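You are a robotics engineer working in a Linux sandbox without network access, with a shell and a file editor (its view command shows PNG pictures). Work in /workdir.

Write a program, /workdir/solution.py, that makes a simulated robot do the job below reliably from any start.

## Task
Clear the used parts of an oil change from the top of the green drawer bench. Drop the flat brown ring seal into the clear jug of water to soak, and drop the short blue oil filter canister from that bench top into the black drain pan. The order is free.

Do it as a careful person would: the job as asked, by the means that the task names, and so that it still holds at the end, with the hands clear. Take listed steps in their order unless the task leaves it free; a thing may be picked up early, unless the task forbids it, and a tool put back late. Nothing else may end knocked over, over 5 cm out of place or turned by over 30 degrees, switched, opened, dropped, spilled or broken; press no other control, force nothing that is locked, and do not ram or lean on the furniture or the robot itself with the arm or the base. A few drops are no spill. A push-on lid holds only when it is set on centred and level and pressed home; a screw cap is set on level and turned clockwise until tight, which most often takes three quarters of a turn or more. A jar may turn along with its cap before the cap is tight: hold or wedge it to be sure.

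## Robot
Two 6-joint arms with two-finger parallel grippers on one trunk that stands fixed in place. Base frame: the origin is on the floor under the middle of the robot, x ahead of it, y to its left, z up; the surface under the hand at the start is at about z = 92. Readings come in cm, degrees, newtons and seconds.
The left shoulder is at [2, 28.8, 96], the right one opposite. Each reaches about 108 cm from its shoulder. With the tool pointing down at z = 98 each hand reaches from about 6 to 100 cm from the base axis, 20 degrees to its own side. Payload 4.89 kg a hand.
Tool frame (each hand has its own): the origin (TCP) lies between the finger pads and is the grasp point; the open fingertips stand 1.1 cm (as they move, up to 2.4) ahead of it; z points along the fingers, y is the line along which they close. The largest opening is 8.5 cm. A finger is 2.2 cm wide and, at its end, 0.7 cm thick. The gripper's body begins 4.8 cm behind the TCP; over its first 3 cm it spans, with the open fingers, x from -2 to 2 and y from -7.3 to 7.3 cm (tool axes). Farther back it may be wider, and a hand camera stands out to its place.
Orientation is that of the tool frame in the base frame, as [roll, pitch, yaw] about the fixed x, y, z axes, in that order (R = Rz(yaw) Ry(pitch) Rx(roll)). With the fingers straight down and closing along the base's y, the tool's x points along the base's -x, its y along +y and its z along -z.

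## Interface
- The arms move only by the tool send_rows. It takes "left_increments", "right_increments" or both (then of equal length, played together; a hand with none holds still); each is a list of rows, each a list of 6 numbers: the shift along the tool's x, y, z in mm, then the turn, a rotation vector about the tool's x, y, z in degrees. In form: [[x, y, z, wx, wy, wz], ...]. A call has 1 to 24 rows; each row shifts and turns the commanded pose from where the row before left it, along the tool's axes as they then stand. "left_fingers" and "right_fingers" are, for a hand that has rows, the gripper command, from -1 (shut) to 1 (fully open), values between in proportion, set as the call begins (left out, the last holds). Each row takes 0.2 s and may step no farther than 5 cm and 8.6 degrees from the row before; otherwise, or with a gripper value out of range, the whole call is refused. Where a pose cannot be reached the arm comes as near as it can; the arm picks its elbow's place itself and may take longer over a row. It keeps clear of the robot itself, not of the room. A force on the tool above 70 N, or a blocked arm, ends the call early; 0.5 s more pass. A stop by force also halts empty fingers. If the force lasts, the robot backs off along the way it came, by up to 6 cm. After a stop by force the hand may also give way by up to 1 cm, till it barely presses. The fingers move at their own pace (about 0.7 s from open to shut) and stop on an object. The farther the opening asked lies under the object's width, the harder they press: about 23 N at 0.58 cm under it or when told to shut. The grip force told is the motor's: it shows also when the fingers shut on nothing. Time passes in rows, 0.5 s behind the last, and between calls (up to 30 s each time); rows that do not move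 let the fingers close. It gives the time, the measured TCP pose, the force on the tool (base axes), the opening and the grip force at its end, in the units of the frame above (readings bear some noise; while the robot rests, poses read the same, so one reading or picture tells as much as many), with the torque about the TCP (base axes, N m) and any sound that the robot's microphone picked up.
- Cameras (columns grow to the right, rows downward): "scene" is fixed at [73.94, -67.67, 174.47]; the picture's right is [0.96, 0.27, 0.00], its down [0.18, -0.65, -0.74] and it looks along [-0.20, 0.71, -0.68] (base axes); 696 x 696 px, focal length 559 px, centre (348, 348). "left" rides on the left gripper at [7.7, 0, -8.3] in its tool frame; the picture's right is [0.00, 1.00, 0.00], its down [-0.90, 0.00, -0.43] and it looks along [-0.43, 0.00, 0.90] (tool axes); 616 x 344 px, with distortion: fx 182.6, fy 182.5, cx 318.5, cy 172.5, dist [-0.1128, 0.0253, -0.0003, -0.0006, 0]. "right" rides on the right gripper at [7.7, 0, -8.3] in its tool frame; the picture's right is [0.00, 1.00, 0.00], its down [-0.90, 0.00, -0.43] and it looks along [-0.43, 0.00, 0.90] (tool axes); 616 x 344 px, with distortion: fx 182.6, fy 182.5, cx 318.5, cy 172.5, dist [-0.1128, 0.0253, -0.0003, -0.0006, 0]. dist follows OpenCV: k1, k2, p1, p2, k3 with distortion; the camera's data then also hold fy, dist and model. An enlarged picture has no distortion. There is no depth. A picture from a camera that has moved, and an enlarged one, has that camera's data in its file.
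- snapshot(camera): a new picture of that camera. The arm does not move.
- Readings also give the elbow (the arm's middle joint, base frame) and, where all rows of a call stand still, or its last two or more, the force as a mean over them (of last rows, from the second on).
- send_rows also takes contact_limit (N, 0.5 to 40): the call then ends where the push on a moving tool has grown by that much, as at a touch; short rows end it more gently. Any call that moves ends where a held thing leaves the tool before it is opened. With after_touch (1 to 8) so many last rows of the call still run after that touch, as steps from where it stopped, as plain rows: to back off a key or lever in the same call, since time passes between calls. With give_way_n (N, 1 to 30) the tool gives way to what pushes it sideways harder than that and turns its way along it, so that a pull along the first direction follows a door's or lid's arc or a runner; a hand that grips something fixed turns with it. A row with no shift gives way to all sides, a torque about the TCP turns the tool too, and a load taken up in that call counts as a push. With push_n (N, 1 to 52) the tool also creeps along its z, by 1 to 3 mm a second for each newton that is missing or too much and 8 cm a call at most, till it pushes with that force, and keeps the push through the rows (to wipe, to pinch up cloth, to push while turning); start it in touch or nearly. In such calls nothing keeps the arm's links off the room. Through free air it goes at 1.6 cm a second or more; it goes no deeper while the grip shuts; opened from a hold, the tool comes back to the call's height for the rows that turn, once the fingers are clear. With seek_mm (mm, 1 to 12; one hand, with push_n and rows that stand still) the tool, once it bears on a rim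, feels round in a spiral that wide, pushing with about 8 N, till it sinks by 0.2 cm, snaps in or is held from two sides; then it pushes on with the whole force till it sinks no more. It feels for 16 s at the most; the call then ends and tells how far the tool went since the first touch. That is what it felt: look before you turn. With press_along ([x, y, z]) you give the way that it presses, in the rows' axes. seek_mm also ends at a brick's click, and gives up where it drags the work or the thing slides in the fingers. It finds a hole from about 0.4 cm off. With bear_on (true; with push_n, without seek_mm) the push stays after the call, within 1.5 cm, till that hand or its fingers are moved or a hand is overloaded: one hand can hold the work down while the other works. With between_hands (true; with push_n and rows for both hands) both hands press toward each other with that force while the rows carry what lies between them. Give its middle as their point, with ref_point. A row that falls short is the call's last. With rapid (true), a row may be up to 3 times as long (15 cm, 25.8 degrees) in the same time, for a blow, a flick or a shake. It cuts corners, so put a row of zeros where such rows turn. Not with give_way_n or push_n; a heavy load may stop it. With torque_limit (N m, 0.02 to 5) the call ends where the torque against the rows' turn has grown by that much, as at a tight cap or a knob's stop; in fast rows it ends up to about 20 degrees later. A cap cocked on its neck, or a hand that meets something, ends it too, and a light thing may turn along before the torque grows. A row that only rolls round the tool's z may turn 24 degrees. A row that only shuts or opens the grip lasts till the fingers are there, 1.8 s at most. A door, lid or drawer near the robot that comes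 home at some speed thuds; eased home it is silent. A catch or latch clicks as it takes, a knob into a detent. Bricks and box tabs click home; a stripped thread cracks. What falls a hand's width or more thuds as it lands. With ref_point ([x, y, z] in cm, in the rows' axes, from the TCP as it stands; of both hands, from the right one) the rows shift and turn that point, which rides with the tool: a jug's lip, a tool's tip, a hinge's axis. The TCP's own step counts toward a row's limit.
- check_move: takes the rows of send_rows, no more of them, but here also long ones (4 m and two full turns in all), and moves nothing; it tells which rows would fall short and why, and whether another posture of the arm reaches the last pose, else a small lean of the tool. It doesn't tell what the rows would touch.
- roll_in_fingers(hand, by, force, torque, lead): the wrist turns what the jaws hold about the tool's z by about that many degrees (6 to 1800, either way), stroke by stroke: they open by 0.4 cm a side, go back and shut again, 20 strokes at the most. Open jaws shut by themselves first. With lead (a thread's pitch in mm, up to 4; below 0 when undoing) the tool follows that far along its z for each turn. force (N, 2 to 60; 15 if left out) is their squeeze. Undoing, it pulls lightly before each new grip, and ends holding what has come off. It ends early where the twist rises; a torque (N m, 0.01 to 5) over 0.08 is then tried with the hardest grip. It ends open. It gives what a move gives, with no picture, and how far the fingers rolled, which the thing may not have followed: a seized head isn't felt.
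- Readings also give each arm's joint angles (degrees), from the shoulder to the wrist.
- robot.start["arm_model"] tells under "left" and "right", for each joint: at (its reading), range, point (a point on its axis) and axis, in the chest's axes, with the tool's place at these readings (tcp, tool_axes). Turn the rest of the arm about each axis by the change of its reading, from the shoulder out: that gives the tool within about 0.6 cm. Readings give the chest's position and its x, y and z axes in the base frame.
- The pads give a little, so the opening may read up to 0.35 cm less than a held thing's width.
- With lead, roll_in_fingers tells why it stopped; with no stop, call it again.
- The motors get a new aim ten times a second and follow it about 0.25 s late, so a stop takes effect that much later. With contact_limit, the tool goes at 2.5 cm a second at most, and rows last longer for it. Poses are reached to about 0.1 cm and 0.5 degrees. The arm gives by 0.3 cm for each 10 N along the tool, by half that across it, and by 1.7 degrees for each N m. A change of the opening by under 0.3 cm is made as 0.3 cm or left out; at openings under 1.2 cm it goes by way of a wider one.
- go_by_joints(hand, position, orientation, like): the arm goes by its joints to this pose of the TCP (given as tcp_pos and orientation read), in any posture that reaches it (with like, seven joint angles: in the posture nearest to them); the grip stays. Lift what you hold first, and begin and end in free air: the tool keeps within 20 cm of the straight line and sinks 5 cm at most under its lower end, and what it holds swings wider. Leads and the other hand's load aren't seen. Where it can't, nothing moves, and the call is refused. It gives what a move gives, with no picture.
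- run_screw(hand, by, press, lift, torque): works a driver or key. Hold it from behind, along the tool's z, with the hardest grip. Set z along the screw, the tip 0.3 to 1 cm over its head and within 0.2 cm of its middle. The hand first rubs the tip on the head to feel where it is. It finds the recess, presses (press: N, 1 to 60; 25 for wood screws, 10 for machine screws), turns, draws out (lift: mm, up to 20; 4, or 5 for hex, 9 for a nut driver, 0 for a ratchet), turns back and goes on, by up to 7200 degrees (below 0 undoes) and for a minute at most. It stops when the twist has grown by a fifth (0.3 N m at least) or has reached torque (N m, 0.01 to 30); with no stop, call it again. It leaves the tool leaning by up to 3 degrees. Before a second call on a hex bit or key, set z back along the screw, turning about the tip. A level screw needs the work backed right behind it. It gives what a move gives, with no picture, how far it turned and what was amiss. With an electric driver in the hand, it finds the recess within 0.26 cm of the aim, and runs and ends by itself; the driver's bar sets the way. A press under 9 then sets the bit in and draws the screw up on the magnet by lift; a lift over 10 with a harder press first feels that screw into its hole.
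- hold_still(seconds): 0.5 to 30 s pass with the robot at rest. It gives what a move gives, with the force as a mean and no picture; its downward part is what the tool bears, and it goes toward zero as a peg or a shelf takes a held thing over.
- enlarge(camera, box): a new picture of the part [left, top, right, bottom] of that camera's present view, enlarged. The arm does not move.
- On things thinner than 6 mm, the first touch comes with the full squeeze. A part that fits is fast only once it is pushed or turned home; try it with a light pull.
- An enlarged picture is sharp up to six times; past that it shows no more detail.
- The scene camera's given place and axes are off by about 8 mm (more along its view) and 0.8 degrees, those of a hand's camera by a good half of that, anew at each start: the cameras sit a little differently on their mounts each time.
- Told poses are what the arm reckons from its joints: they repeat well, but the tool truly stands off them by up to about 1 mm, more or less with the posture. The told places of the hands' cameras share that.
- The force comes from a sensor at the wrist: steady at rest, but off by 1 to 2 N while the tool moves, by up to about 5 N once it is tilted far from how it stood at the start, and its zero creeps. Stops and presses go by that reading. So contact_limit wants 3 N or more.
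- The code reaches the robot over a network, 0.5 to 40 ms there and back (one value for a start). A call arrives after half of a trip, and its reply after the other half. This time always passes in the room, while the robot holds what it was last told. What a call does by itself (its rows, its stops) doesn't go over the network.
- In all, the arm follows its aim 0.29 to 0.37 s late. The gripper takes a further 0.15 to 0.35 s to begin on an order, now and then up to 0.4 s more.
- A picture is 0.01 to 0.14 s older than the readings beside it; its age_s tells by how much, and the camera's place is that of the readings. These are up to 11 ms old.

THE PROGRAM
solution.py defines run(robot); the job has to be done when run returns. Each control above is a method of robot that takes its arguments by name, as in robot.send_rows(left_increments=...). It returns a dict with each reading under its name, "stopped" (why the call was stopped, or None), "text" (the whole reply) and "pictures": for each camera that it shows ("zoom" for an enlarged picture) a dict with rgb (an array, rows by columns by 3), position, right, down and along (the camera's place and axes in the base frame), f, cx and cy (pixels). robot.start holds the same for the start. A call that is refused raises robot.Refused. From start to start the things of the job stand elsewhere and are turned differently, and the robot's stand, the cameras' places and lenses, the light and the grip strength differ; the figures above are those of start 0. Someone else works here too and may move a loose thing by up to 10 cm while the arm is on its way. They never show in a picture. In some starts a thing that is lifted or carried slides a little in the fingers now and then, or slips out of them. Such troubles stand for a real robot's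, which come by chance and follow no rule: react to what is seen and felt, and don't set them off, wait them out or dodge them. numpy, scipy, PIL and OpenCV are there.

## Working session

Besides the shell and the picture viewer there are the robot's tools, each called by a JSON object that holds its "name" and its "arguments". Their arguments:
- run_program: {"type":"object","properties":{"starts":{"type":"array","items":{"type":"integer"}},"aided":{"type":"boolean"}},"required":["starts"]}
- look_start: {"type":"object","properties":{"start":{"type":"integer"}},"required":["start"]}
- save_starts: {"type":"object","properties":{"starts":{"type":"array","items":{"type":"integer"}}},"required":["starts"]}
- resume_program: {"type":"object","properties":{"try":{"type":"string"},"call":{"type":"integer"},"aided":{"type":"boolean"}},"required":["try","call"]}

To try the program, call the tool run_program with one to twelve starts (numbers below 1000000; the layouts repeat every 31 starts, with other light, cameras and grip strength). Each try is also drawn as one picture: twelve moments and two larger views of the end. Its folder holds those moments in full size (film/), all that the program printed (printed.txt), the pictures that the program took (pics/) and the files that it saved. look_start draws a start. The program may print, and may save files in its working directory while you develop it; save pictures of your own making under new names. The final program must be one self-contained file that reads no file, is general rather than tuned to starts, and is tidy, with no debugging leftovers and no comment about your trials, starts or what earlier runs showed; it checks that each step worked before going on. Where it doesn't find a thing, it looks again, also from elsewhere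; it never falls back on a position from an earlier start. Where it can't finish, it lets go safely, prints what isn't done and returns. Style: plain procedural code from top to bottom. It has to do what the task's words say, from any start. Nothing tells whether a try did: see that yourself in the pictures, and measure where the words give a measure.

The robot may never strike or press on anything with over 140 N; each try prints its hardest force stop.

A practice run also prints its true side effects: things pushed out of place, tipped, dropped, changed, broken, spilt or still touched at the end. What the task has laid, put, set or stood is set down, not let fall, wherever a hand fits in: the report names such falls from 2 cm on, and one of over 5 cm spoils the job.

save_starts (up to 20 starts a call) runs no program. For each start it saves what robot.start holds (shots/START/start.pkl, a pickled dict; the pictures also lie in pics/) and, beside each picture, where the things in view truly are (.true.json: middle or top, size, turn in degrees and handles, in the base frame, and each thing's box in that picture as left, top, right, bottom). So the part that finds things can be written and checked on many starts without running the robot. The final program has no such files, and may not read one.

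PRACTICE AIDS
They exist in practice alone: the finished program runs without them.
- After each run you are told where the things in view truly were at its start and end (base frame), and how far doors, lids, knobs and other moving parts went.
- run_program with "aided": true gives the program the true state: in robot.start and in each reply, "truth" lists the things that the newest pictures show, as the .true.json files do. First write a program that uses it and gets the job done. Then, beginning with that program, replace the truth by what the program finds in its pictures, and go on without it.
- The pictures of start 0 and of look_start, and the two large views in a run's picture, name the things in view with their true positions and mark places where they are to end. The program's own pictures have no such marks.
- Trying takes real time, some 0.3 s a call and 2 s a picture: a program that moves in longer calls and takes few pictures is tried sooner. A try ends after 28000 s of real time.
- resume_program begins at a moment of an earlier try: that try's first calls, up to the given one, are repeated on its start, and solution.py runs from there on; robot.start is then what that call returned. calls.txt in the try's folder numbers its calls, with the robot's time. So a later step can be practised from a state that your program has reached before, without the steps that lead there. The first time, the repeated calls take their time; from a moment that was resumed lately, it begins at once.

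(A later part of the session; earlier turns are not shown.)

{"name": "run_program", "arguments": {"starts": [74,124,125,126,136,143,148,138,140,151,127,130]}}

```text
start 74: the program ran to its end; ended at 237 s after 115 calls; force stops 0; side effects: none; picture: runs/018_start74/film.png
truly, at the start (base frame, cm): shaft seal middle [55.8, 10.9, 92.3], turned -52.0 degrees; top-up jug middle [55.6, 29.6, 99.2], turned 73.0 degrees; spin-on oil filter middle [94.7, 5.2, 96.7], turned 131.0 degrees; drain pan middle [52.1, -17.0, 95.8], turned 141.0 degrees
truly, at the end (base frame, cm): top-up jug middle [55.6, 29.6, 99.2], turned 73.0 degrees; spin-on oil filter middle [52.5, -17.1, 97.1], turned 135.0 degrees; drain pan middle [52.1, -17.0, 95.8], turned 141.0 degrees
Done: the filter is in the pan.
Done: the seal is in the jug.

start 124: the program ran to its end; ended at 240 s after 111 calls; force stops 0; side effects: none; picture: runs/018_start124/film.png
truly, at the start (base frame, cm): shaft seal middle [45.5, 4.2, 92.3], turned -45.0 degrees; top-up jug middle [48.8, 51.1, 99.2], turned -23.0 degrees; spin-on oil filter middle [93.2, 24.4, 96.7], turned 78.0 degrees; drain pan middle [57.0, -25.5, 95.8], turned 171.0 degrees
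truly, at the end (base frame, cm): top-up jug middle [48.8, 51.1, 99.2], turned -23.0 degrees; spin-on oil filter middle [57.5, -26.1, 97.1], turned 83.0 degrees; drain pan middle [57.0, -25.5, 95.8], turned 171.0 degrees
Done: the filter is in the pan.
Done: the seal is in the jug.

start 125: the program ran to its end; ended at 308 s after 142 calls; force stops 0; side effects: none; picture: runs/018_start125/film.png
truly, at the start (base frame, cm): shaft seal middle [45.0, -9.2, 92.3], turned 105.0 degrees; top-up jug middle [56.4, 10.9, 99.2], turned 135.0 degrees; spin-on oil filter middle [73.9, 10.2, 96.7], turned -2.0 degrees; drain pan middle [57.6, -39.7, 95.8], turned -165.0 degrees
truly, at the end (base frame, cm): top-up jug middle [56.4, 10.9, 99.2], turned 135.0 degrees; spin-on oil filter middle [57.9, -40.0, 97.1], turned 8.0 degrees; drain pan middle [57.6, -39.7, 95.8], turned -165.0 degrees
truly, parts that move: green bench upper right drawer slides from 0 (shut) to 400 (open) mm: 0 at the start, 0 to 0 on the way, 0 at the end; green bench lower right drawer slides from 0 (shut) to 400 (open) mm: 0 at the start, 0 to 0 on the way, 0 at the end; green bench upper left drawer slides from 0 (shut) to 400 (open) mm: 0 at the start, 0 to 0 on the way, 0 at the end
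Setback: the seal is not between the fingers
Done: the filter is in the pan.
Done: the seal is in the jug.

start 126: the program ran to its end; ended at 234 s after 110 calls; force stops 0; side effects: none; picture: runs/018_start126/film.png
truly, at the start (base frame, cm): shaft seal middle [47.9, 12.7, 92.3], turned 113.0 degrees; top-up jug middle [63.4, 16.8, 99.2], turned 31.0 degrees; spin-on oil filter middle [92.8, -3.7, 96.7], turned 15.0 degrees; drain pan middle [58.0, -11.6, 95.8], turned 66.0 degrees
truly, at the end (base frame, cm): top-up jug middle [63.3, 16.8, 99.2], turned 31.0 degrees; spin-on oil filter middle [60.6, -9.5, 97.1], turned 25.0 degrees; drain pan middle [58.0, -11.6, 95.8], turned 66.0 degrees
Done: the filter is in the pan.
Done: the seal is in the jug.

start 136: the program ran to its end; ended at 238 s after 110 calls; force stops 0; side effects: none; picture: runs/018_start136/film.png
truly, at the start (base frame, cm): shaft seal middle [55.8, 10.9, 92.3], turned -52.0 degrees; top-up jug middle [55.6, 29.6, 99.2], turned 73.0 degrees; spin-on oil filter middle [94.7, 5.2, 96.7], turned 131.0 degrees; drain pan middle [52.1, -17.0, 95.8], turned 141.0 degrees
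truly, at the end (base frame, cm): top-up jug middle [55.6, 29.6, 99.2], turned 73.0 degrees; spin-on oil filter middle [56.3, -16.9, 97.1], turned 133.0 degrees; drain pan middle [52.1, -17.0, 95.8], turned 141.0 degrees
Done: the filter is in the pan.
Done: the seal is in the jug.

start 143: the program ran to its end; ended at 324 s after 154 calls; force stops 0; side effects: none; picture: runs/018_start143/film.png
truly, at the start (base frame, cm): shaft seal middle [41.1, 35.3, 92.3], turned 54.0 degrees; top-up jug middle [57.1, 54.0, 99.2], turned 55.0 degrees; spin-on oil filter middle [95.8, 10.2, 96.7], turned -37.0 degrees; drain pan middle [52.1, -12.3, 95.8], turned -70.0 degrees; contact spray can middle [79.2, 28.7, 104.7], turned -104.0 degrees; white grease can middle [78.9, 51.9, 103.7], turned -83.0 degrees
truly, at the end (base frame, cm): top-up jug middle [57.1, 54.0, 99.2], turned 55.0 degrees; spin-on oil filter middle [52.3, -12.6, 97.1], turned -25.0 degrees; drain pan middle [52.1, -12.3, 95.8], turned -70.0 degrees
truly, parts that move: green bench upper left drawer slides from 0 (shut) to 400 (open) mm: 0 at the start, 0 to 0 on the way, 0 at the end; green bench lower left drawer slides from 0 (shut) to 400 (open) mm: 0 at the start, 0 to 0 on the way, 0 at the end
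Setback: the left hand has no free way with the filter
Done: the filter is in the pan.
Done: the seal is in the jug.

start 148: the program ran to its end; ended at 416 s after 187 calls; force stops 0; side effects: none; picture: runs/018_start148/film.png
truly, at the start (base frame, cm): shaft seal middle [41.0, -13.6, 92.3], turned -141.0 degrees; top-up jug middle [56.7, 20.4, 99.2], turned 178.0 degrees; spin-on oil filter middle [98.9, 4.2, 96.7], turned 120.0 degrees; drain pan middle [60.8, -48.1, 95.8], turned -83.0 degrees
truly, at the end (base frame, cm): top-up jug middle [56.7, 20.4, 99.2], turned 178.0 degrees; spin-on oil filter middle [63.6, -45.6, 97.1], turned 115.0 degrees; drain pan middle [60.8, -48.1, 95.8], turned -83.0 degrees
truly, parts that move: green bench upper right drawer slides from 0 (shut) to 400 (open) mm: 0 at the start, 0 to 0 on the way, 0 at the end; green bench lower right drawer slides from 0 (shut) to 400 (open) mm: 0 at the start, 0 to 0 on the way, 0 at the end; green bench upper left drawer slides from 0 (shut) to 400 (open) mm: 0 at the start, 0 to 0 on the way, 0 at the end
Setback: the hand met something on its way onto the filter
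Setback: the seal is no longer where it was
Done: the filter is in the pan.
Done: the seal is in the jug.

start 138: the program ran to its end; ended at 388 s after 183 calls; force stops 0; side effects: none; picture: runs/018_start138/film.png
truly, at the start (base frame, cm): shaft seal middle [42.1, -6.9, 92.3], turned -18.0 degrees; top-up jug middle [64.1, 47.8, 99.2], turned 12.0 degrees; spin-on oil filter middle [75.2, 0.6, 96.7], turned 61.0 degrees; drain pan middle [60.0, -37.9, 95.8], turned 57.0 degrees
truly, at the end (base frame, cm): top-up jug middle [64.1, 47.8, 99.2], turned 12.0 degrees; spin-on oil filter middle [60.3, -38.2, 97.1], turned 61.0 degrees; drain pan middle [60.0, -37.9, 95.8], turned 57.0 degrees
truly, parts that move: green bench upper right drawer slides from 0 (shut) to 400 (open) mm: 0 at the start, 0 to 0 on the way, 0 at the end; green bench lower right drawer slides from 0 (shut) to 400 (open) mm: 0 at the start, 0 to 0 on the way, 0 at the end; green bench upper left drawer slides from 0 (shut) to 400 (open) mm: 0 at the start, 0 to 0 on the way, 0 at the end
Setback: the seal slipped out of the fingers
Setback: the seal slipped out of the fingers
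Done: the filter is in the pan.
Done: the seal is in the jug.

start 140: the program ran to its end; ended at 298 s after 143 calls; force stops 0; side effects: none; picture: runs/018_start140/film.png
truly, at the start (base frame, cm): shaft seal middle [40.5, 2.3, 92.3], turned 88.0 degrees; top-up jug middle [54.4, 40.9, 99.2], turned -162.0 degrees; spin-on oil filter middle [79.9, 2.7, 96.7], turned 16.0 degrees; drain pan middle [68.1, -19.9, 95.8], turned 62.0 degrees
truly, at the end (base frame, cm): top-up jug middle [54.4, 40.9, 99.2], turned -162.0 degrees; spin-on oil filter middle [68.1, -20.0, 97.1], turned 15.0 degrees; drain pan middle [68.1, -19.9, 95.8], turned 62.0 degrees
truly, parts that move: green bench upper left drawer slides from 0 (shut) to 400 (open) mm: 0 at the start, 0 to 0 on the way, 0 at the end; green bench upper right drawer slides from 0 (shut) to 400 (open) mm: 0 at the start, 0 to 0 on the way, 0 at the end; green bench lower right drawer slides from 0 (shut) to 400 (open) mm: 0 at the start, 0 to 0 on the way, 0 at the end
Setback: the seal is not between the fingers
Done: the filter is in the pan.
Done: the seal is in the jug.

start 151: the program ran to its end; ended at 292 s after 141 calls; force stops 0; side effects: none; picture: runs/018_start151/film.png
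truly, at the start (base frame, cm): shaft seal middle [56.3, 13.9, 92.3], turned -152.0 degrees; top-up jug middle [62.8, 44.8, 99.2], turned -133.0 degrees; spin-on oil filter middle [84.6, 5.4, 96.7], turned -13.0 degrees; drain pan middle [60.1, -8.2, 95.8], turned 34.0 degrees
truly, at the end (base frame, cm): top-up jug middle [62.8, 44.8, 99.2], turned -133.0 degrees; spin-on oil filter middle [60.7, -8.6, 97.1], turned -18.0 degrees; drain pan middle [60.1, -8.2, 95.8], turned 34.0 degrees
Setback: the filter is not between the fingers
Done: the filter is in the pan.
Done: the seal is in the jug.

start 127: the program ran to its end; ended at 225 s after 109 calls; force stops 0; side effects: none; picture: runs/018_start127/film.png
truly, at the start (base frame, cm): shaft seal middle [62.3, 14.5, 92.3], turned -2.0 degrees; top-up jug middle [66.6, 32.8, 99.2], turned 171.0 degrees; spin-on oil filter middle [63.0, -1.5, 96.7], turned 17.0 degrees; drain pan middle [54.2, -29.5, 95.8], turned -3.0 degrees
truly, at the end (base frame, cm): top-up jug middle [66.6, 32.8, 99.2], turned 171.0 degrees; spin-on oil filter middle [54.3, -30.2, 97.1], turned 16.0 degrees; drain pan middle [54.2, -29.5, 95.8], turned -3.0 degrees
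Done: the filter is in the pan.
Done: the seal is in the jug.

start 130: the program ran to its end; ended at 289 s after 142 calls; force stops 0; side effects: none; picture: runs/018_start130/film.png
truly, at the start (base frame, cm): shaft seal middle [62.8, 14.2, 92.3], turned -37.0 degrees; top-up jug middle [41.9, 45.9, 99.2], turned 178.0 degrees; spin-on oil filter middle [53.6, 17.5, 96.7], turned -6.0 degrees; drain pan middle [47.7, -7.1, 95.8], turned 69.0 degrees; white grease can middle [73.9, 42.9, 103.7], turned -83.0 degrees
truly, at the end (base frame, cm): top-up jug middle [41.9, 45.9, 99.2], turned 178.0 degrees; spin-on oil filter middle [48.1, -7.1, 97.1], turned -7.0 degrees; drain pan middle [47.7, -7.1, 95.8], turned 69.0 degrees
Setback: the seal is not between the fingers
Done: the filter is in the pan.
Done: the seal is in the jug.
```

```bash
cd /workdir/runs; for s in 143 148; do echo "=== $s"; cut -c1-220 018_start$s/dev.txt; done
```

```text
=== 143
SURVEY 8 t=44 wall 102.8 {'left': [-0.42, 0.28, 0.0], 'right': [0.14, 0.28, 0.36]}
    jug [56.4  52.97] lie None s2.00 q1.00
    filter [95.64 10.45] lie None s2.17 q0.91
    pan [ 52.35 -12.5 ] lie None s1.09 q0.80
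    seal [40.72 35.1 ] lie None s1.16 q0.91
    clutter [('bot', 79.0, -26.8, 3.31), ('cap', 79.0, 52.0, 2.03), ('whi', 79.3, -16.5, 2.08), ('pis', 80.3, -5.4, 3.49), ('pis', 80.2, 40.0, 2.53), ('pis', 80.1, 6.9, 2.13), ('pis', 79.6, 61.5, 0.88), ('gre', 78.9, 29.
GRASP filter left [  95.64   10.45   98.2  -140.52  -47.04    0.  ] standoff [ 90.77   6.43 103.88] gap 2.6
  fingers left 8.5 -> 8.53 force 0.0 [0.1, -0.4, 0.7]
LOOK 10 left filter moved 4.89 [97.59 14.94] lie None s1.49 q0.91
GRASP filter left [  97.59   14.94   98.4  -139.7   -58.01    0.  ] standoff [ 93.31  11.31 104.78] gap 0.5
  fingers left 8.5 -> 8.53 force 0.0 [0.1, 1.8, -0.4]
LOOK 12 left filter moved 0.08 [97.67 14.95] lie None s1.67 q0.95
  move t=73.0 left [  97.6    14.91   98.45 -139.79  -58.     -0.32] off [-0.07 -0.04  0.05] w 8.53 F [0.3, 2.2, -0.2] 
LOOK 14 left filter moved 0.37 [98.01 15.08] lie None s1.02 q0.80
  fingers left 0 -> 7.37 force 36.7 [2.7, 2.0, 3.5]
  move t=78.6 left [  96.45   13.74  100.4  -139.48  -57.6    -0.27] off [ 0.05  0.03 -0.05] w 7.37 F [0.6, 2.3, -4.0] 
Setback: the left hand has no free way with the filter
  move t=87.0 left [  71.93   18.03  107.41 -139.85  -58.1    -0.16] off [-0.07  0.03 -0.04] w 7.32 F [0.9, 1.4, -3.9] 
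  move t=92.8 left [  72.06   18.02   99.61 -139.76  -57.91   -0.9 ] off [0.06 0.02 1.76] w 7.32 F [1.3, 1.9, -2.6] stopped in row 10 (left hand): the force on the tool changed by as much as was asked; the commanded pose
  fingers left 0 -> 7.32 force 35.9 [1.0, 2.1, -3.0]
  fingers left 8.5 -> 8.48 force 0.0 [1.3, 1.7, -0.5]
SURVEY 22 t=142 wall 102.8 {'left': [-0.42, 0.28, 0.06], 'right': [0.12, 0.28, 0.31]}
    jug [56.45 52.96] lie None s2.00 q1.00
    filter [72.39 18.61] lie None s3.03 q0.95
    pan [ 52.31 -12.44] lie None s1.09 q0.77
    seal [40.83 35.29] lie None s1.24 q0.97
    clutter [('bot', 79.1, -26.8, 2.63), ('cap', 79.1, 52.1, 2.7), ('whi', 79.6, -16.4, 1.7), ('pis', 80.3, -5.4, 3.17), ('pis', 80.2, 40.0, 2.47), ('pis', 80.1, 6.9, 1.87), ('pis', 79.6, 61.5, 1.6), ('gre', 79.4, 28.9, 
GRASP seal left [40.83 35.29 94.37  0.    0.    0.  ] standoff [ 40.83  35.29 102.87] gap 3.6
  fingers left 6.6 -> 6.59 force 0.0 [0.9, -0.2, 0.5]
LOOK 24 left seal moved 0.37 [41.2  35.35] lie None s1.75 q1.00
  move t=160.1 left [41.2  35.35 94.76  0.4   0.2   0.4 ] off [ 0.   -0.   -0.11] w 6.59 F [0.2, -0.2, 1.1] 
LOOK 26 left seal moved 0.11 [41.3 35.4] lie None s0.13 q0.48
  move t=163.3 left [41.25 35.36 93.73  0.1   0.    0.  ] off [0.05 0.01 0.86] w 6.59 F [0.1, -0.1, 1.6] stopped in row 12 (left hand): the force on the tool changed by as much as was asked; the commanded pose now lies o
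  fingers left 0 -> 4.21 force 36.6 [0.0, 0.2, 0.3]
  move t=170.4 left [41.23 35.38 96.34  0.1  -0.    0.1 ] off [-0.01  0.04 -0.02] w 4.21 F [0.6, 0.2, 0.8] 
  move t=179.7 left [ 56.4   52.92 113.07  -0.4    0.    -0.2 ] off [-0.05 -0.04  0.07] w 4.16 F [-0.5, -0.9, 0.4] 
LOOK 28 left jug moved 0.19 [56.63 52.92] lie None s1.54 q0.92
  move t=185.0 left [ 56.68  52.94 105.12   0.1   -0.    -0.2 ] off [ 0.05  0.02 -0.08] w 4.16 F [0.0, -0.4, 0.8] 
LOOK 30 left jug moved 0.18 [56.82 52.94] lie None s0.36 q0.57
  fingers left 5.5 -> 5.51 force 0.0 [-0.4, -0.2, 0.7]
  fingers left 8.5 -> 8.53 force 0.0 [0.0, 0.0, 0.7]
SURVEY 38 t=232 wall 102.8 {'left': [-0.42, 0.28, 0.06], 'right': [0.12, 0.28, 0.31]}
    jug [56.47 52.97] lie None s1.71 q0.97
    seal [56.47 52.97] lie None s1.71 q0.97
    filter [72.26 18.57] lie None s3.68 q0.94
    pan [ 52.32 -12.57] lie None s1.24 q0.81
    clutter [('bot', 79.0, -26.9, 3.08), ('cap', 79.0, 52.0, 1.46), ('whi', 79.6, -16.5, 2.59), ('pis', 80.3, -5.5, 3.1), ('pis', 80.1, 39.9, 2.41), ('pis', 80.0, 6.8, 2.38), ('pis', 79.6, 61.4, 0.68), ('gre', 79.0, 29.1
GRASP filter left [72.26 18.57 98.2  13.44 -0.92  0.  ] standoff [ 72.42  18.6  106.7 ] gap 3.9
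  fingers left 8.5 -> 8.53 force 0.1 [0.1, -0.4, 0.4]
LOOK 40 left filter moved 0.16 [72.29 18.41] lie None s1.73 q0.96
  move t=253.2 left [72.31 18.39 98.16 13.4  -0.8   0.1 ] off [ 0.02 -0.02 -0.04] w 8.53 F [0.2, 0.1, 1.0] 
LOOK 42 left filter moved 0.10 [72.19 18.43] lie None s0.23 q0.54
  fingers left 0 -> 7.45 force 37.1 [0.5, 1.1, 3.4]
  move t=258.4 left [ 72.28  18.44 100.04  12.91  -1.    -0.3 ] off [-0.03  0.05 -0.12] w 7.45 F [-0.5, 0.0, -3.0] 
  move t=266.0 left [ 52.41 -12.57 109.76  20.    -0.6   -0.1 ] off [0.09 0.   0.  ] w 7.32 F [-0.3, 0.1, -2.0] 
LOOK 44 left pan moved 0.16 [ 52.47 -12.64] lie None s0.74 q0.72
  move t=273.6 left [ 52.36 -12.54  99.29  20.1   -1.1   -0.  ] off [0.04 0.03 1.23] w 7.32 F [-0.3, -0.2, -0.6] stopped in row 15 (left hand): the force on the tool changed by as much as was asked; the commanded pose no
  fingers left 0 -> 7.32 force 30.9 [-0.6, 0.0, -1.8]
  fingers left 8.5 -> 8.48 force 0.0 [-0.5, -0.2, 0.8]
SURVEY 52 t=324 wall 102.8 {'left': [-0.45, 0.28, 0.06], 'right': [0.12, 0.28, 0.31]}
    jug [56.46 52.94] lie None s1.84 q0.99
    seal [56.46 52.94] lie None s1.84 q0.99
    filter [ 52.82 -12.84] lie None s1.84 q1.00
    pan [ 52.46 -12.54] lie None s0.88 q0.74
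    clutter [('bot', 79.1, -26.8, 2.74), ('cap', 79.3, 52.4, 1.92), ('whi', 79.6, -16.5, 2.07), ('pis', 80.3, -5.4, 3.33), ('pis', 80.2, 40.0, 2.59), ('pis', 80.1, 6.8, 2.08), ('pis', 79.6, 61.5, 0.98), ('gre', 78.8, 28.
Done: the filter is in the pan.
Done: the seal is in the jug.
=== 148
SURVEY 8 t=46 wall 108.2 {'left': [0.09, -0.36, 0.33], 'right': [-0.11, -0.48, 0.3]}
    jug [57.89 20.22] lie None s1.88 q1.00
    filter [98.01  4.31] lie None s3.02 q1.00
    pan [ 60.94 -48.21] lie None s1.30 q0.93
    seal [ 40.64 -13.7 ] lie None s1.53 q0.94
    clutter [('bot', 84.2, -54.6, 1.65), ('cap', 84.1, 24.2, 2.01), ('whi', 84.5, -43.7, 2.18), ('pis', 85.0, -20.6, 1.69), ('pis', 85.0, -33.4, 1.43), ('pis', 84.6, 33.0, 0.49), ('pis', 85.3, 12.2, 0.47), ('gre', 83.9, 
GRASP filter right [98.01  4.31 99.39 67.7  55.73  0.  ] standoff [ 95.15  -2.65 103.36] gap 1.0
  fingers right 8.5 -> 8.52 force 0.0 [0.0, 0.6, 0.6]
LOOK 10 right filter moved 1.03 [98.91  4.79] lie None s2.30 q1.00
GRASP filter right [98.91  4.79 98.2  47.19 50.05  0.  ] standoff [ 98.41   4.25 106.67] gap 1.1
  fingers right 8.5 -> 8.52 force 0.0 [-0.9, -1.0, -1.4]
LOOK 12 right filter moved 0.28 [99.07  4.56] lie None s2.01 q1.00
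  move t=78.5 right [99.07  4.5  98.69 47.48 49.8   0.06] off [ 0.   -0.06  0.49] w 8.52 F [-2.0, -1.2, 0.7] stopped in row 21 (right hand): the force on the tool changed by as much as was asked; the commanded pose now l
  fingers right 8.5 -> 8.52 force 0.0 [-1.3, -1.4, 0.1]
Setback: the hand met something on its way onto the filter
SURVEY 20 t=132 wall 108.2 {'left': [0.09, -0.36, 0.36], 'right': [-0.11, -0.48, 0.31]}
    jug [57.86 20.23] lie None s1.81 q0.97
    filter [98.34  4.14] lie None s2.48 q0.95
    pan [ 61.06 -48.28] lie None s1.78 q0.97
    seal [ 40.68 -13.73] lie None s1.57 q0.94
    clutter [('bot', 84.0, -54.5, 1.31), ('cap', 84.1, 24.3, 1.23), ('whi', 84.6, -43.8, 2.19), ('pis', 85.2, -20.6, 1.6), ('pis', 85.1, -33.5, 1.4), ('pis', 84.8, 33.2, 0.64), ('pis', 85.6, 11.5, 0.35), ('gre', 83.9, 1.
GRASP seal left [ 40.68 -13.73  94.37   0.     0.     0.  ] standoff [ 40.68 -13.73 102.87] gap 3.6
  fingers left 6.6 -> 6.64 force 0.1 [-0.1, -0.4, -0.3]
LOOK 22 left seal moved 0.22 [ 40.84 -13.58] lie None s2.32 q1.00
  move t=153.5 left [ 40.89 -13.61  94.86  -0.1   -0.     0.2 ] off [ 0.05 -0.03 -0.01] w 6.64 F [0.2, -0.5, 0.1] 
LOOK 24 left seal None
  fingers left 6.6 -> 6.64 force 0.0 [0.2, -0.6, 0.2]
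Setback: the seal is no longer where it was
  fingers left 8.5 -> 8.52 force 0.0 [0.1, -0.7, -0.3]
SURVEY 32 t=207 wall 108.2 {'left': [0.09, -0.36, 0.36], 'right': [-0.11, -0.48, 0.31]}
    jug [57.86 20.28] lie None s1.82 q0.98
    filter [98.25  4.13] lie None s3.01 q0.98
    pan [ 60.97 -48.24] lie None s1.20 q0.89
    seal [ 43.38 -20.61] lie None s1.61 q0.96
    clutter [('bot', 83.8, -54.4, 1.75), ('cap', 83.4, 24.2, 2.04), ('whi', 84.5, -43.9, 2.45), ('pis', 85.1, -20.9, 2.14), ('pis', 84.8, -33.3, 1.31), ('pis', 84.8, 33.1, 0.71), ('pis', 85.4, 12.1, 0.51), ('gre', 83.9, 
GRASP filter right [  98.25    4.13   98.33 -113.8   -53.85    0.  ] standoff [ 95.13  -2.94 101.89] gap 1.1
  fingers right 8.5 -> 8.52 force 0.1 [0.4, 0.1, 0.4]
LOOK 34 right filter moved 0.51 [98.72  4.32] lie None s2.29 q1.00
GRASP filter right [  98.72    4.32   98.22 -134.19  -48.03    0.  ] standoff [ 98.41   4.   106.71] gap 1.1
  fingers right 8.5 -> 8.52 force 0.1 [-0.9, -1.0, -0.9]
LOOK 36 right filter moved 0.03 [98.69  4.32] lie None s2.14 q1.00
  move t=240.5 right [  98.6     4.29   98.24 -134.07  -47.6     0.07] off [-0.09 -0.03  0.02] w 8.52 F [-1.5, -1.7, -0.3] 
LOOK 38 right filter moved 0.31 [98.99  4.38] lie None s0.61 q0.67
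  fingers right 0 -> 7.32 force 23.1 [-1.9, -1.8, -0.8]
  move t=245.9 right [  99.87    3.05  100.22 -134.15  -47.6     0.13] off [ 0.07 -0.04 -0.02] w 7.32 F [-1.5, -1.5, -3.2] 
  move t=258.2 right [  63.43  -45.78  109.65 -140.05  -48.     -0.13] off [-0.01 -0.02 -0.19] w 7.32 F [-1.3, -2.0, -3.1] 
LOOK 40 right pan moved 0.97 [ 60.29 -48.93] lie None s0.10 q0.63
  move t=266.1 right [  63.44  -45.77   98.7  -140.05  -47.6     0.13] off [-0.   -0.01  0.56] w 7.32 F [-1.0, -1.6, -2.7] stopped in row 16 (right hand): the force on the tool changed by as much as was asked; the comman
  fingers right 0 -> 7.32 force 22.9 [-0.9, -1.7, -3.1]
  fingers right 8.5 -> 8.52 force 0.1 [-1.1, -1.7, -0.4]
SURVEY 48 t=319 wall 108.2 {'left': [0.09, -0.36, 0.36], 'right': [-0.11, -0.48, 0.33]}
    jug [57.82 20.24] lie None s1.80 q0.97
    filter [ 63.44 -46.01] lie None s2.08 q0.97
    pan [ 61.12 -48.12] lie None s1.09 q0.78
    seal [ 43.38 -20.64] lie None s1.56 q0.96
    clutter [('bot', 84.0, -54.5, 1.67), ('cap', 84.1, 24.2, 1.16), ('whi', 84.4, -43.8, 2.44), ('pis', 85.2, -20.9, 1.72), ('pis', 85.1, -33.5, 1.32), ('pis', 84.6, 32.9, 0.78), ('pis', 85.4, 12.0, 0.55), ('gre', 83.9, 
GRASP seal left [ 43.38 -20.64  94.37   0.     0.     0.  ] standoff [ 43.38 -20.64 102.87] gap 3.6
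  fingers left 6.6 -> 6.64 force 0.0 [0.3, 0.1, 0.1]
LOOK 50 left seal moved 0.28 [ 43.59 -20.46] lie None s2.37 q1.00
  move t=340.7 left [ 43.61 -20.45  94.93  -0.2    0.2    0.1 ] off [0.02 0.01 0.06] w 6.64 F [-0.3, -0.4, -0.4] 
LOOK 52 left seal moved 0.09 [ 43.68 -20.44] lie None s1.95 q1.00
  move t=344.8 left [ 43.59 -20.47  93.63  -0.2    0.1    0.1 ] off [-0.   -0.01  0.76] w 6.64 F [-0.5, -0.6, 0.4] stopped in row 16 (left hand): the force on the tool changed by as much as was asked; the commanded pose 
  fingers left 0 -> 4.04 force 22.8 [-0.4, -0.2, -0.5]
  move t=351.8 left [ 43.59 -20.44  96.28  -0.2    0.2    0.1 ] off [-0.01  0.02 -0.02] w 4.04 F [0.1, 0.3, -0.9] 
  move t=360.9 left [ 57.78  20.26 112.95   0.2   -0.1   -0.2 ] off [-0.04  0.02 -0.05] w 4.0 F [0.1, 0.1, -0.6] 
LOOK 54 left jug moved 0.37 [58.18 20.34] lie None s0.95 q0.78
  move t=366.5 left [ 58.19  20.36 105.23  -0.3   -0.1   -0.2 ] off [0.01 0.02 0.03] w 4.0 F [-0.2, 0.0, 0.6] 
LOOK 56 left jug moved 0.12 [58.12 20.44] lie None s0.27 q0.51
  fingers left 5.5 -> 5.49 force 0.2 [0.0, 0.0, 0.4]
  fingers left 8.5 -> 8.52 force 0.0 [-0.4, 0.1, -0.4]
SURVEY 64 t=416 wall 108.2 {'left': [0.09, -0.36, 0.36], 'right': [-0.11, -0.48, 0.33]}
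    jug [57.91 20.26] lie None s1.30 q0.87
    seal [57.91 20.26] lie None s1.30 q0.87
    filter [ 63.77 -46.12] lie None s2.02 q0.97
    pan [ 60.8  -47.86] lie None s1.01 q0.93
    clutter [('bot', 84.2, -54.6, 1.94), ('cap', 84.1, 24.3, 1.77), ('whi', 84.7, -43.7, 2.37), ('pis', 85.1, -20.7, 1.69), ('pis', 85.0, -33.3, 1.56), ('pis', 85.5, 12.3, 0.55), ('pis', 84.7, 33.0, 0.51), ('gre', 83.9, 
Done: the filter is in the pan.
Done: the seal is in the jug.
```

View /workdir/runs/018_start143/film.png

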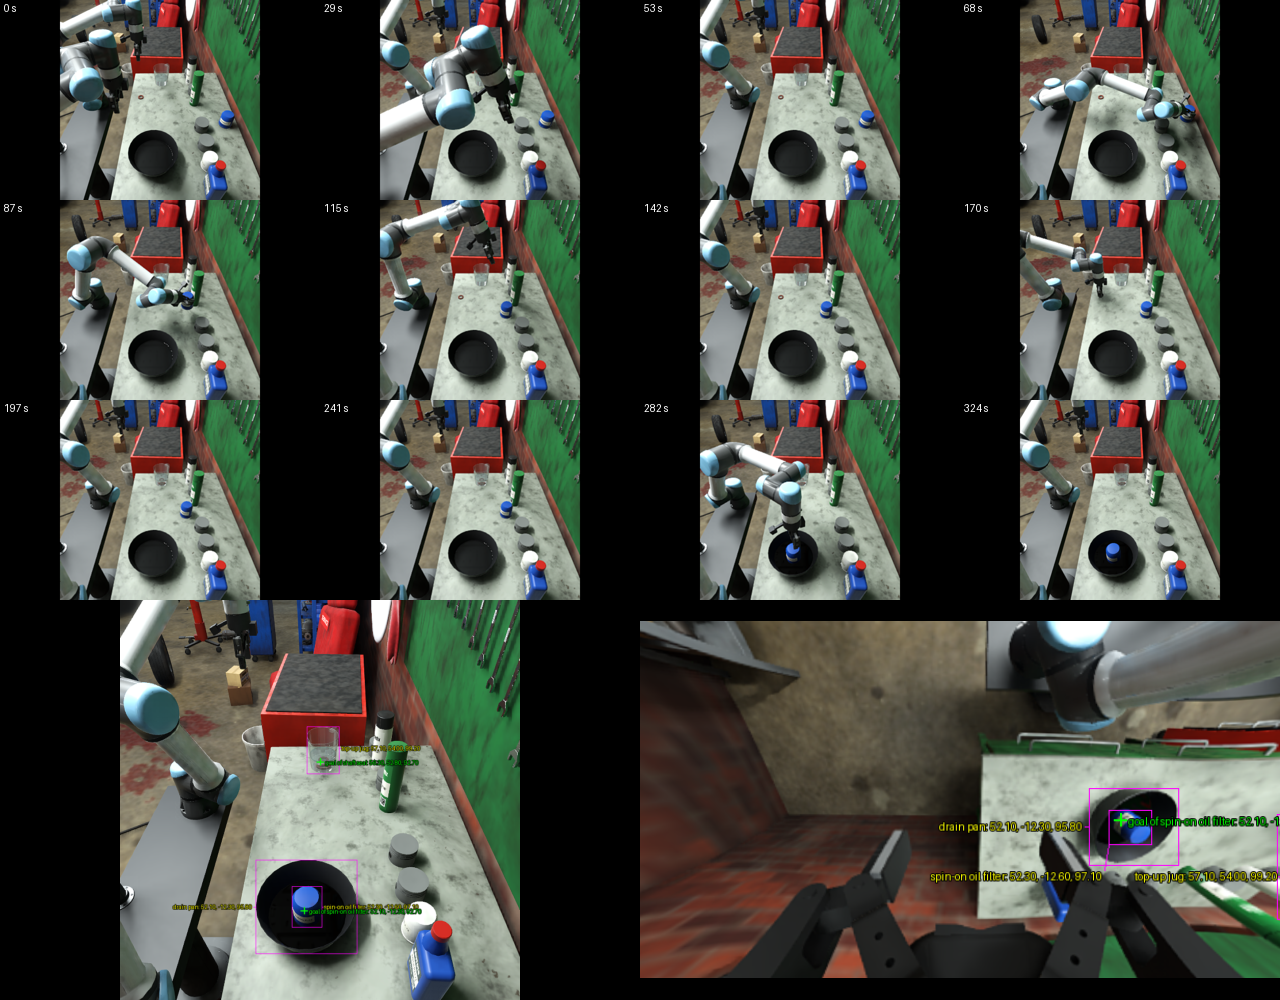

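```bash
cd /workdir/runs; for s in 125 140 130 151 138; do echo "=== $s"; grep -E "^(SURVEY|LOOK|Setback|GRASP|  SOUND|    seal|    filter|  fingers \w+ 0 )" 018_start$s/dev.txt | cut -c1-130; done
```

```text
=== 125
SURVEY 8 t=47 wall 108.2 {'left': [-0.14, 0.59, 0.45], 'right': [0.23, -0.28, -0.14]}
    filter [74.04 10.27] lie None s4.55 q1.00
    seal [45.27 -9.03] lie None s1.74 q0.99
GRASP filter right [74.04 10.27 99.52 31.25  5.83  0.  ] standoff [ 74.09  10.3  108.02] gap 1.1
LOOK 10 right filter moved 0.20 [73.84 10.23] lie None s1.91 q0.99
LOOK 12 right filter moved 0.10 [73.93 10.19] lie None s0.88 q0.76
  fingers right 0 -> 7.59 force 38.2 [-0.6, 0.6, 0.6]
LOOK 14 right pan moved 0.46 [ 57.96 -39.49] lie None s0.51 q0.69
  fingers right 0 -> 7.59 force 38.7 [0.1, 0.3, -2.3]
SURVEY 22 t=143 wall 108.2 {'left': [-0.12, 0.61, 0.46], 'right': [0.2, -0.28, -0.11]}
    filter [ 57.65 -39.82] lie None s1.98 q0.90
    seal [45.25 -8.89] lie None s1.64 q0.99
GRASP seal right [45.25 -8.89 94.37  0.    0.    0.  ] standoff [ 45.25  -8.89 102.87] gap 3.6
LOOK 24 right seal moved 0.44 [44.99 -9.24] lie None s2.04 q1.00
LOOK 26 right seal moved 4.91 [ 45.89 -14.06] lie None s0.39 q0.60
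Setback: the seal is not between the fingers
SURVEY 34 t=213 wall 108.2 {'left': [-0.11, 0.62, 0.48], 'right': [0.2, -0.28, -0.11]}
    filter [ 58.3  -40.94] lie None s1.73 q0.93
    seal [ 46.2  -14.04] lie None s1.62 q0.98
GRASP seal right [ 46.2  -14.04  94.37   0.     0.     0.  ] standoff [ 46.2  -14.04 102.87] gap 3.6
LOOK 36 right seal moved 0.34 [ 45.93 -14.26] lie None s2.08 q1.00
LOOK 38 right seal moved 0.06 [ 45.96 -14.21] lie None s2.00 q1.00
  fingers right 0 -> 4.03 force 39.0 [-0.5, -0.1, -0.6]
LOOK 40 right jug moved 0.34 [57.27  9.85] lie None s1.45 q0.90
LOOK 42 right jug moved 0.51 [57.75  9.69] lie None s0.26 q0.53
SURVEY 50 t=308 wall 108.2 {'left': [-0.11, 0.62, 0.48], 'right': [0.2, -0.28, -0.11]}
    seal [57.7   9.88] lie None s1.67 q0.96
    filter [ 58.2  -40.57] lie None s3.17 q1.00
=== 140
SURVEY 8 t=44 wall 102.2 {'left': [0.34, -0.17, -0.84], 'right': [0.48, -0.11, 0.03]}
    filter [79.48  2.52] lie None s3.33 q1.00
    seal [40.12  3.07] lie None s0.85 q1.00
GRASP filter right [79.48  2.52 98.2   0.36  6.48  0.  ] standoff [ 78.14   2.51 106.59] gap 6.0
LOOK 10 right filter moved 0.32 [79.67  2.78] lie None s2.01 q1.00
LOOK 12 right filter moved 0.08 [79.6   2.79] lie None s0.25 q0.54
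  fingers right 0 -> 7.36 force 20.7 [-0.6, 0.7, 3.0]
LOOK 14 right pan moved 0.61 [ 68.55 -19.75] lie None s0.39 q0.62
  fingers right 0 -> 7.32 force 20.4 [0.1, 0.0, -2.7]
SURVEY 22 t=132 wall 102.2 {'left': [0.34, -0.17, -0.84], 'right': [0.51, -0.11, 0.0]}
    filter [ 68.04 -21.13] lie None s2.04 q0.99
    seal [40.24  2.52] lie None s0.88 q1.00
GRASP seal left [40.24  2.52 94.37  0.    0.    0.  ] standoff [ 40.24   2.52 102.87] gap 3.6
LOOK 24 left seal moved 0.32 [40.39  2.24] lie None s2.00 q1.00
LOOK 26 left seal moved 8.32 [38.51 -5.86] lie None s2.00 q1.00
Setback: the seal is not between the fingers
SURVEY 34 t=204 wall 102.2 {'left': [0.34, -0.17, -0.84], 'right': [0.51, -0.14, 0.03]}
    filter [ 68.01 -20.34] lie None s2.98 q0.99
    seal [38.33 -6.35] lie None s0.99 q0.89
GRASP seal left [38.33 -6.35 94.37  0.    0.    0.  ] standoff [ 38.33  -6.35 102.87] gap 3.6
LOOK 36 left seal moved 0.42 [38.48 -5.95] lie None s2.00 q1.00
LOOK 38 left seal moved 0.06 [38.52 -5.91] lie None s1.99 q1.00
  fingers left 0 -> 4.08 force 20.4 [0.1, 0.3, -0.3]
LOOK 40 left jug moved 0.13 [55.81 41.27] lie None s1.27 q0.89
LOOK 42 left jug moved 0.36 [56.09 41.5 ] lie None s0.38 q0.57
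SURVEY 50 t=298 wall 102.2 {'left': [0.34, -0.17, -0.84], 'right': [0.48, -0.11, 0.03]}
    seal [55.78 41.17] lie None s1.81 q0.98
    filter [ 68.56 -20.82] lie None s2.42 q0.97
=== 130
SURVEY 8 t=44 wall 98.2 {'left': [0.56, -0.08, -1.27], 'right': [-0.03, -0.39, 0.81]}
    filter [53.63 17.3 ] lie None s1.68 q1.00
    seal [62.91 14.27] lie None s3.57 q1.00
GRASP filter left [53.63 17.3  98.2   0.    0.    0.  ] standoff [ 53.63  17.3  106.7 ] gap 5.7
LOOK 10 left filter moved 0.28 [53.63 17.58] lie None s2.00 q1.00
LOOK 12 left filter moved 0.11 [53.55 17.5 ] lie None s0.21 q0.47
  fingers left 0 -> 7.55 force 43.6 [0.4, 0.5, 0.1]
LOOK 14 left pan moved 0.30 [48.1  -7.42] lie None s0.39 q0.68
  fingers left 0 -> 7.55 force 43.5 [-0.4, 0.0, -2.1]
SURVEY 22 t=130 wall 98.2 {'left': [0.56, -0.08, -1.27], 'right': [-0.05, -0.39, 0.78]}
    filter [47.54 -7.78] lie None s1.31 q0.97
    seal [62.89 14.24] lie None s3.02 q1.00
GRASP seal left [ 62.89  14.24  94.37 -15.8    0.     0.  ] standoff [ 62.89  14.24 102.87] gap 3.6
LOOK 24 left seal moved 0.04 [62.91 14.21] lie None s2.00 q1.00
LOOK 26 left seal moved 5.13 [61.7 19.2] lie None s1.45 q0.90
Setback: the seal is not between the fingers
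SURVEY 34 t=201 wall 98.2 {'left': [0.56, -0.06, -1.27], 'right': [-0.05, -0.39, 0.78]}
    filter [47.77 -7.67] lie None s1.40 q0.99
    seal [61.85 19.26] lie None s3.49 q1.00
GRASP seal left [ 61.85  19.26  94.37 -40.12   0.     0.  ] standoff [ 61.85  19.26 102.87] gap 3.6
LOOK 36 left seal moved 0.19 [61.75 19.09] lie None s2.00 q1.00
LOOK 38 left seal moved 0.08 [61.69 19.16] lie None s1.86 q0.99
  fingers left 0 -> 4.15 force 43.7 [0.1, 0.4, -0.5]
LOOK 40 left jug moved 0.28 [43.34 45.86] lie None s1.18 q0.86
LOOK 42 left jug moved 0.53 [43.75 45.53] lie None s0.39 q0.59
SURVEY 50 t=289 wall 98.2 {'left': [0.56, -0.06, -1.27], 'right': [-0.05, -0.42, 0.81]}
    seal [43.63 45.74] lie None s1.63 q0.99
    filter [47.69 -7.92] lie None s1.20 q0.95
=== 151
SURVEY 8 t=44 wall 108.8 {'left': [0.23, 0.0, 0.0], 'right': [-0.28, -0.25, -0.75]}
    filter [85.04  5.12] lie None s3.41 q1.00
    seal [56.5  13.78] lie None s1.35 q0.92
GRASP filter left [ 85.04   5.12  98.2  -19.99   7.58   0.  ] standoff [ 83.76   5.59 106.59] gap 7.8
LOOK 10 left filter moved 0.40 [84.78  5.42] lie None s1.93 q1.00
LOOK 12 left filter moved 7.00 [87.99 -0.8 ] lie None s0.23 q0.50
Setback: the filter is not between the fingers
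SURVEY 20 t=112 wall 108.8 {'left': [0.23, 0.0, 0.0], 'right': [-0.28, -0.25, -0.75]}
    filter [88.57 -1.12] lie None s3.29 q1.00
    seal [56.51 13.74] lie None s3.17 q1.00
GRASP seal left [56.51 13.74 94.37 33.89  0.    0.  ] standoff [ 56.51  13.74 102.87] gap 3.6
LOOK 22 left seal moved 0.25 [56.4  13.96] lie None s1.60 q1.00
LOOK 24 left seal moved 0.07 [56.45 14.01] lie None s1.81 q1.00
  fingers left 0 -> 4.08 force 43.5 [0.3, 0.0, 0.5]
LOOK 26 left jug moved 0.16 [63.92 46.01] lie None s1.22 q0.86
LOOK 28 left jug moved 0.14 [64.01 46.12] lie None s0.46 q0.63
SURVEY 36 t=202 wall 108.8 {'left': [0.23, 0.0, -0.03], 'right': [-0.28, -0.25, -0.75]}
    seal [63.94 45.86] lie None s1.83 q0.98
    filter [88.53 -1.06] lie None s3.16 q1.00
GRASP filter right [88.53 -1.06 98.2   5.2  16.69  0.  ] standoff [ 86.19  -1.28 106.37] gap 4.6
LOOK 38 right filter moved 0.46 [88.15 -0.82] lie None s1.47 q0.92
LOOK 40 right filter moved 0.37 [87.83 -0.62] lie None s0.25 q0.55
  fingers right 0 -> 7.45 force 43.3 [0.1, 0.4, 3.3]
LOOK 42 right pan moved 0.49 [60.47 -8.18] lie None s0.30 q0.56
  fingers right 0 -> 7.45 force 43.4 [0.1, -0.6, -2.3]
SURVEY 50 t=292 wall 108.8 {'left': [0.23, 0.0, 0.0], 'right': [-0.28, -0.25, -0.75]}
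    seal [63.99 46.  ] lie None s1.86 q0.98
    filter [61.18 -8.28] lie None s3.86 q0.99
=== 138
SURVEY 8 t=44 wall 107.8 {'left': [0.06, -0.03, -0.11], 'right': [0.45, -0.5, -0.11]}
    filter [75.6   0.21] lie None s4.90 q1.00
    seal [42.65 -7.43] lie None s1.01 q1.00
GRASP filter right [75.6   0.21 98.2   0.    0.    0.  ] standoff [ 75.6    0.21 106.7 ] gap 5.3
LOOK 10 right filter moved 0.70 [75.03  0.62] lie None s2.19 q1.00
LOOK 12 right filter moved 0.22 [74.84  0.72] lie None s0.33 q0.60
  fingers right 0 -> 7.6 force 37.5 [-0.1, -0.1, 2.8]
LOOK 14 right pan moved 0.56 [ 60.28 -37.65] lie None s0.60 q0.74
  fingers right 0 -> 7.6 force 38.0 [0.3, 0.0, -2.7]
SURVEY 22 t=134 wall 107.8 {'left': [0.06, -0.03, -0.11], 'right': [0.48, -0.53, -0.11]}
    filter [ 59.83 -38.84] lie None s2.20 q0.97
    seal [42.74 -7.44] lie None s1.01 q1.00
GRASP seal left [42.74 -7.44 94.37  0.    0.    0.  ] standoff [ 42.74  -7.44 102.87] gap 3.6
LOOK 24 left seal moved 0.68 [42.26 -6.95] lie None s2.25 q1.00
LOOK 26 left seal moved 0.04 [42.29 -6.92] lie None s2.00 q1.00
  fingers left 0 -> 4.2 force 37.1 [-0.5, 0.2, -0.5]
  fingers left 0 -> 0.0 force 30.4 [0.3, -0.3, -0.3]
Setback: the seal slipped out of the fingers
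SURVEY 34 t=219 wall 107.8 {'left': [0.06, -0.03, -0.11], 'right': [0.45, -0.5, -0.11]}
    filter [ 60.41 -39.  ] lie None s1.66 q0.87
    seal [48.16  8.33] lie None s1.15 q1.00
GRASP seal left [48.16  8.33 94.37  0.    0.    0.  ] standoff [ 48.16   8.33 102.87] gap 3.6
LOOK 36 left seal moved 0.34 [47.96  8.61] lie None s2.11 q1.00
LOOK 38 left seal moved 0.07 [47.94  8.68] lie None s1.96 q1.00
  fingers left 0 -> 4.12 force 38.3 [0.0, -0.1, -0.6]
  fingers left 0 -> 0.0 force 30.4 [0.6, -0.7, -0.3]
Setback: the seal slipped out of the fingers
SURVEY 46 t=299 wall 108.2 {'left': [0.06, -0.03, -0.11], 'right': [0.48, -0.53, -0.11]}
    filter [ 59.93 -39.06] lie None s2.23 q0.97
    seal [54.86 18.91] lie None s2.74 q0.99
GRASP seal left [54.86 18.91 94.37  0.    0.    0.  ] standoff [ 54.86  18.91 102.87] gap 3.6
LOOK 48 left seal moved 0.43 [54.71 19.3 ] lie None s1.99 q1.00
LOOK 50 left seal moved 0.06 [54.69 19.36] lie None s1.98 q1.00
  fingers left 0 -> 4.12 force 37.3 [0.6, -0.3, 0.0]
LOOK 52 left jug moved 0.15 [62.78 47.42] lie None s1.20 q0.90
LOOK 54 left jug moved 0.28 [62.92 47.66] lie None s0.66 q0.68
SURVEY 62 t=388 wall 107.8 {'left': [0.06, -0.03, -0.11], 'right': [0.48, -0.53, -0.11]}
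    seal [62.91 47.27] lie None s1.76 q0.97
    filter [ 59.92 -39.08] lie None s1.11 q0.93
```

```bash
cd /workdir/dev; cat t_moved.py; echo ----; cat t_moved2.py; echo ----; cat tail_hard.py
```

```text
from t_plan import *
rng=np.random.default_rng(int(sys.argv[1]))
res=[]
for i in range(int(sys.argv[1]),31,2):
    W=Ws[i]; out=[]
    for name,r,N in (('filter',3.8,7 if W['filter'][0]>70 else 2),('seal',2.1,2)):
        n=0
        for _ in range(300):
            job=mkjob(W); a=rng.uniform(0,2*np.pi); p=np.array(W[name])+rng.uniform(4,10)*np.array([np.cos(a),np.sin(a)])
            if p[0]+r>W['back']-1 or p[0]-r<W['back']-69: continue
            if name=='seal': job['things']['filter']['at']=job['things']['pan']['at']
            if any(apart(p,pl)<o+r+1.5 for nm,pl,_,o,_ in obstacles(job) if nm!=name): continue
            job['things'][name]['at']=np.r_[p,92.]
            s=report(job,name); n+=1
            m=re.search(r'gaps (\S+) (\S+) (\S+)',s)
            out.append('%s%s'%(name[0],'%.1f'%min(map(float,m.groups())) if m else ' %s@%s'%('NOROOM' if 'room' in s else s,p.round(1))))
            if n==N: break
    print('%2d'%i,' '.join(out),flush=True)
----
from t_plan import *
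i=int(sys.argv[1]); W=Ws[i]
print(W)
for dx in (-4,-2,0,2,4):
    out=[]
    for dy in (-8,-5,-2.5,0,2.5,5,8):
        job=mkjob(W); p=np.array(W['filter'])+[dx,dy]
        if p[0]+3.8>W['back']-1 or any(apart(p,pl)<o+3.8+1.0 for nm,pl,_,o,_ in obstacles(job) if nm!='filter'): out.append('      -       '); continue
        job['things']['filter']['at']=np.r_[p,92.]
        s=report(job,'filter'); m=re.search(r'yaw *(\S+) tilt *(\S+) \| gaps (\S+) (\S+) (\S+)',s)
        out.append('%s%4s%4s %4.1f '%(s[0],m[1],m[2],min(map(float,m.groups()[2:]))) if m else '%-14s'%('   NOROOM' if 'room' in s else s))
    print('%5.1f'%p[0],'|'.join(out),flush=True)
----

_grip_table = grip_table
_hard = {"tilt": 20, "laid": False}
def grip_table(name, fit):
    table, spread = _grip_table(name, fit)
    if name == "seal":
        table = table[np.abs(table[:, 2]) == _hard["tilt"]]
    return table, spread
_leave = leave
def leave(job, hand, grasp, aside=False):
    if job["held"][hand] == "filter" and not _hard["laid"]:
        _hard["laid"] = True
        _hard["tilt"] = (10, 20, 30, 40)[int(abs(job["robot"].start["left_tcp_pos"][0]) * 100) % 4]
        p = pose_of(job, hand)
        go(job, hand, [raised(p, 3)]); go(job, hand, [raised(p, 2) + [0, 0, 0, 0, -55, 0]])
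        set_fingers(job, hand, OPEN); forget_load(job, hand); rise(job, hand)
        raise Setback("laid the filter down for the test")
    return _leave(job, hand, grasp, aside)
```

```bash
cd /workdir/dev; export OMP_NUM_THREADS=1; (python3 t_moved.py 0 > o0 &  python3 t_moved.py 1 > o1; wait; sort -n o0 o1)
```

```text
 0 f0.8 f NOROOM@[97.2 25.4] f NOROOM@[96.9 15.7] f0.3 f NOROOM@[94.8 20.7] f NOROOM@[95.8 21.1] f0.7 s3.6 s3.6
 1 f1.0 f1.0 f1.9 f1.8 f1.0 f1.2 f1.9 s3.1 s1.8
 2 f2.8 f3.9 f2.3 f3.6 f3.7 f3.6 f3.7 s3.6 s2.9
 3 f3.8 f3.9 s3.6 s3.2
 4 f1.0 f1.7 f1.9 f3.7 f3.4 f3.5 f3.2 s3.1 s1.0
 5 f3.6 f3.6 f3.6 f3.6 f3.6 f2.8 f3.6 s3.6 s3.5
 6 f3.9 f3.8 s3.5 s2.9
 7 f2.0 f1.5 f NOROOM@[100.6   2.2] f0.9 f2.4 f1.1 f2.1 s3.2 s3.6
 8 f3.8 f3.9 s3.3 s3.5
 9 f3.2 f2.4 f2.2 f3.3 f1.0 f2.9 f2.6 s3.6 s3.2
10 f3.0 f3.6 f3.0 f3.3 f3.7 f2.9 f2.1 s3.6 s2.9
11 f3.6 f3.8 f3.5 f3.8 f3.8 f3.8 f3.7 s3.6 s3.0
12 f2.8 f3.2 f3.2 f3.7 f3.3 f0.3 f2.3 s3.4 s3.5
13 f3.8 f3.8 s3.5 s3.5
14 f3.1 f3.8 f3.6 f3.8 f3.6 f3.8 f3.8 s3.6 s3.6
15 f3.8 f3.6 f3.9 f2.5 f3.7 f3.7 f3.9 s3.2 s3.1
16 f3.8 f3.2 f3.3 f3.9 f3.9 f3.5 f3.2 s3.6 s3.3
17 f3.8 f3.8 f3.0 f2.8 f2.9 f3.0 f3.6 s1.6 s1.8
18 f3.8 f3.9 s3.2 s3.6
19 f2.8 f1.3 f2.8 f2.1 f3.4 f2.4 f3.6 s3.5 s3.2
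20 f3.1 f3.7 f4.0 f2.3 f3.4 f3.5 f3.9 s3.6 s3.6
21 f3.4 f3.1 f3.1 f3.4 f NOROOM@[102.8  -2.4] f2.3 f3.2 s3.3 s2.8
22 f2.2 f3.0 f3.4 f1.0 f3.0 f3.1 f0.6 s1.1 s3.5
23 f3.6 f3.2 f3.8 f3.8 f2.7 f3.7 f3.8 s3.2 s2.8
24 f NOROOM@[94.8  3.9] f2.5 f NOROOM@[100.2  11.4] f3.2 f0.8 f0.7 f NOROOM@[102.7   8.6] s3.6 s3.3
25 f3.8 f3.8 f3.8 f3.6 f3.8 f3.6 f3.8 s3.5 s3.6
26 f2.6 f2.4 f3.6 f3.5 f1.1 f3.2 f2.5 s3.5 s3.6
27 f3.9 f3.9 f3.9 f3.9 f3.5 f3.9 f3.9 s3.6 s3.1
28 f3.0 f3.3 f1.5 f3.0 f1.5 f3.8 f3.9 s3.6 s3.5
29 f3.9 f3.7 f3.7 f3.2 f3.8 f3.4 f3.6 s1.4 s1.9
30 f3.8 f3.4 f3.1 f3.8 f3.4 f2.8 f3.8 s3.6 s3.6
```

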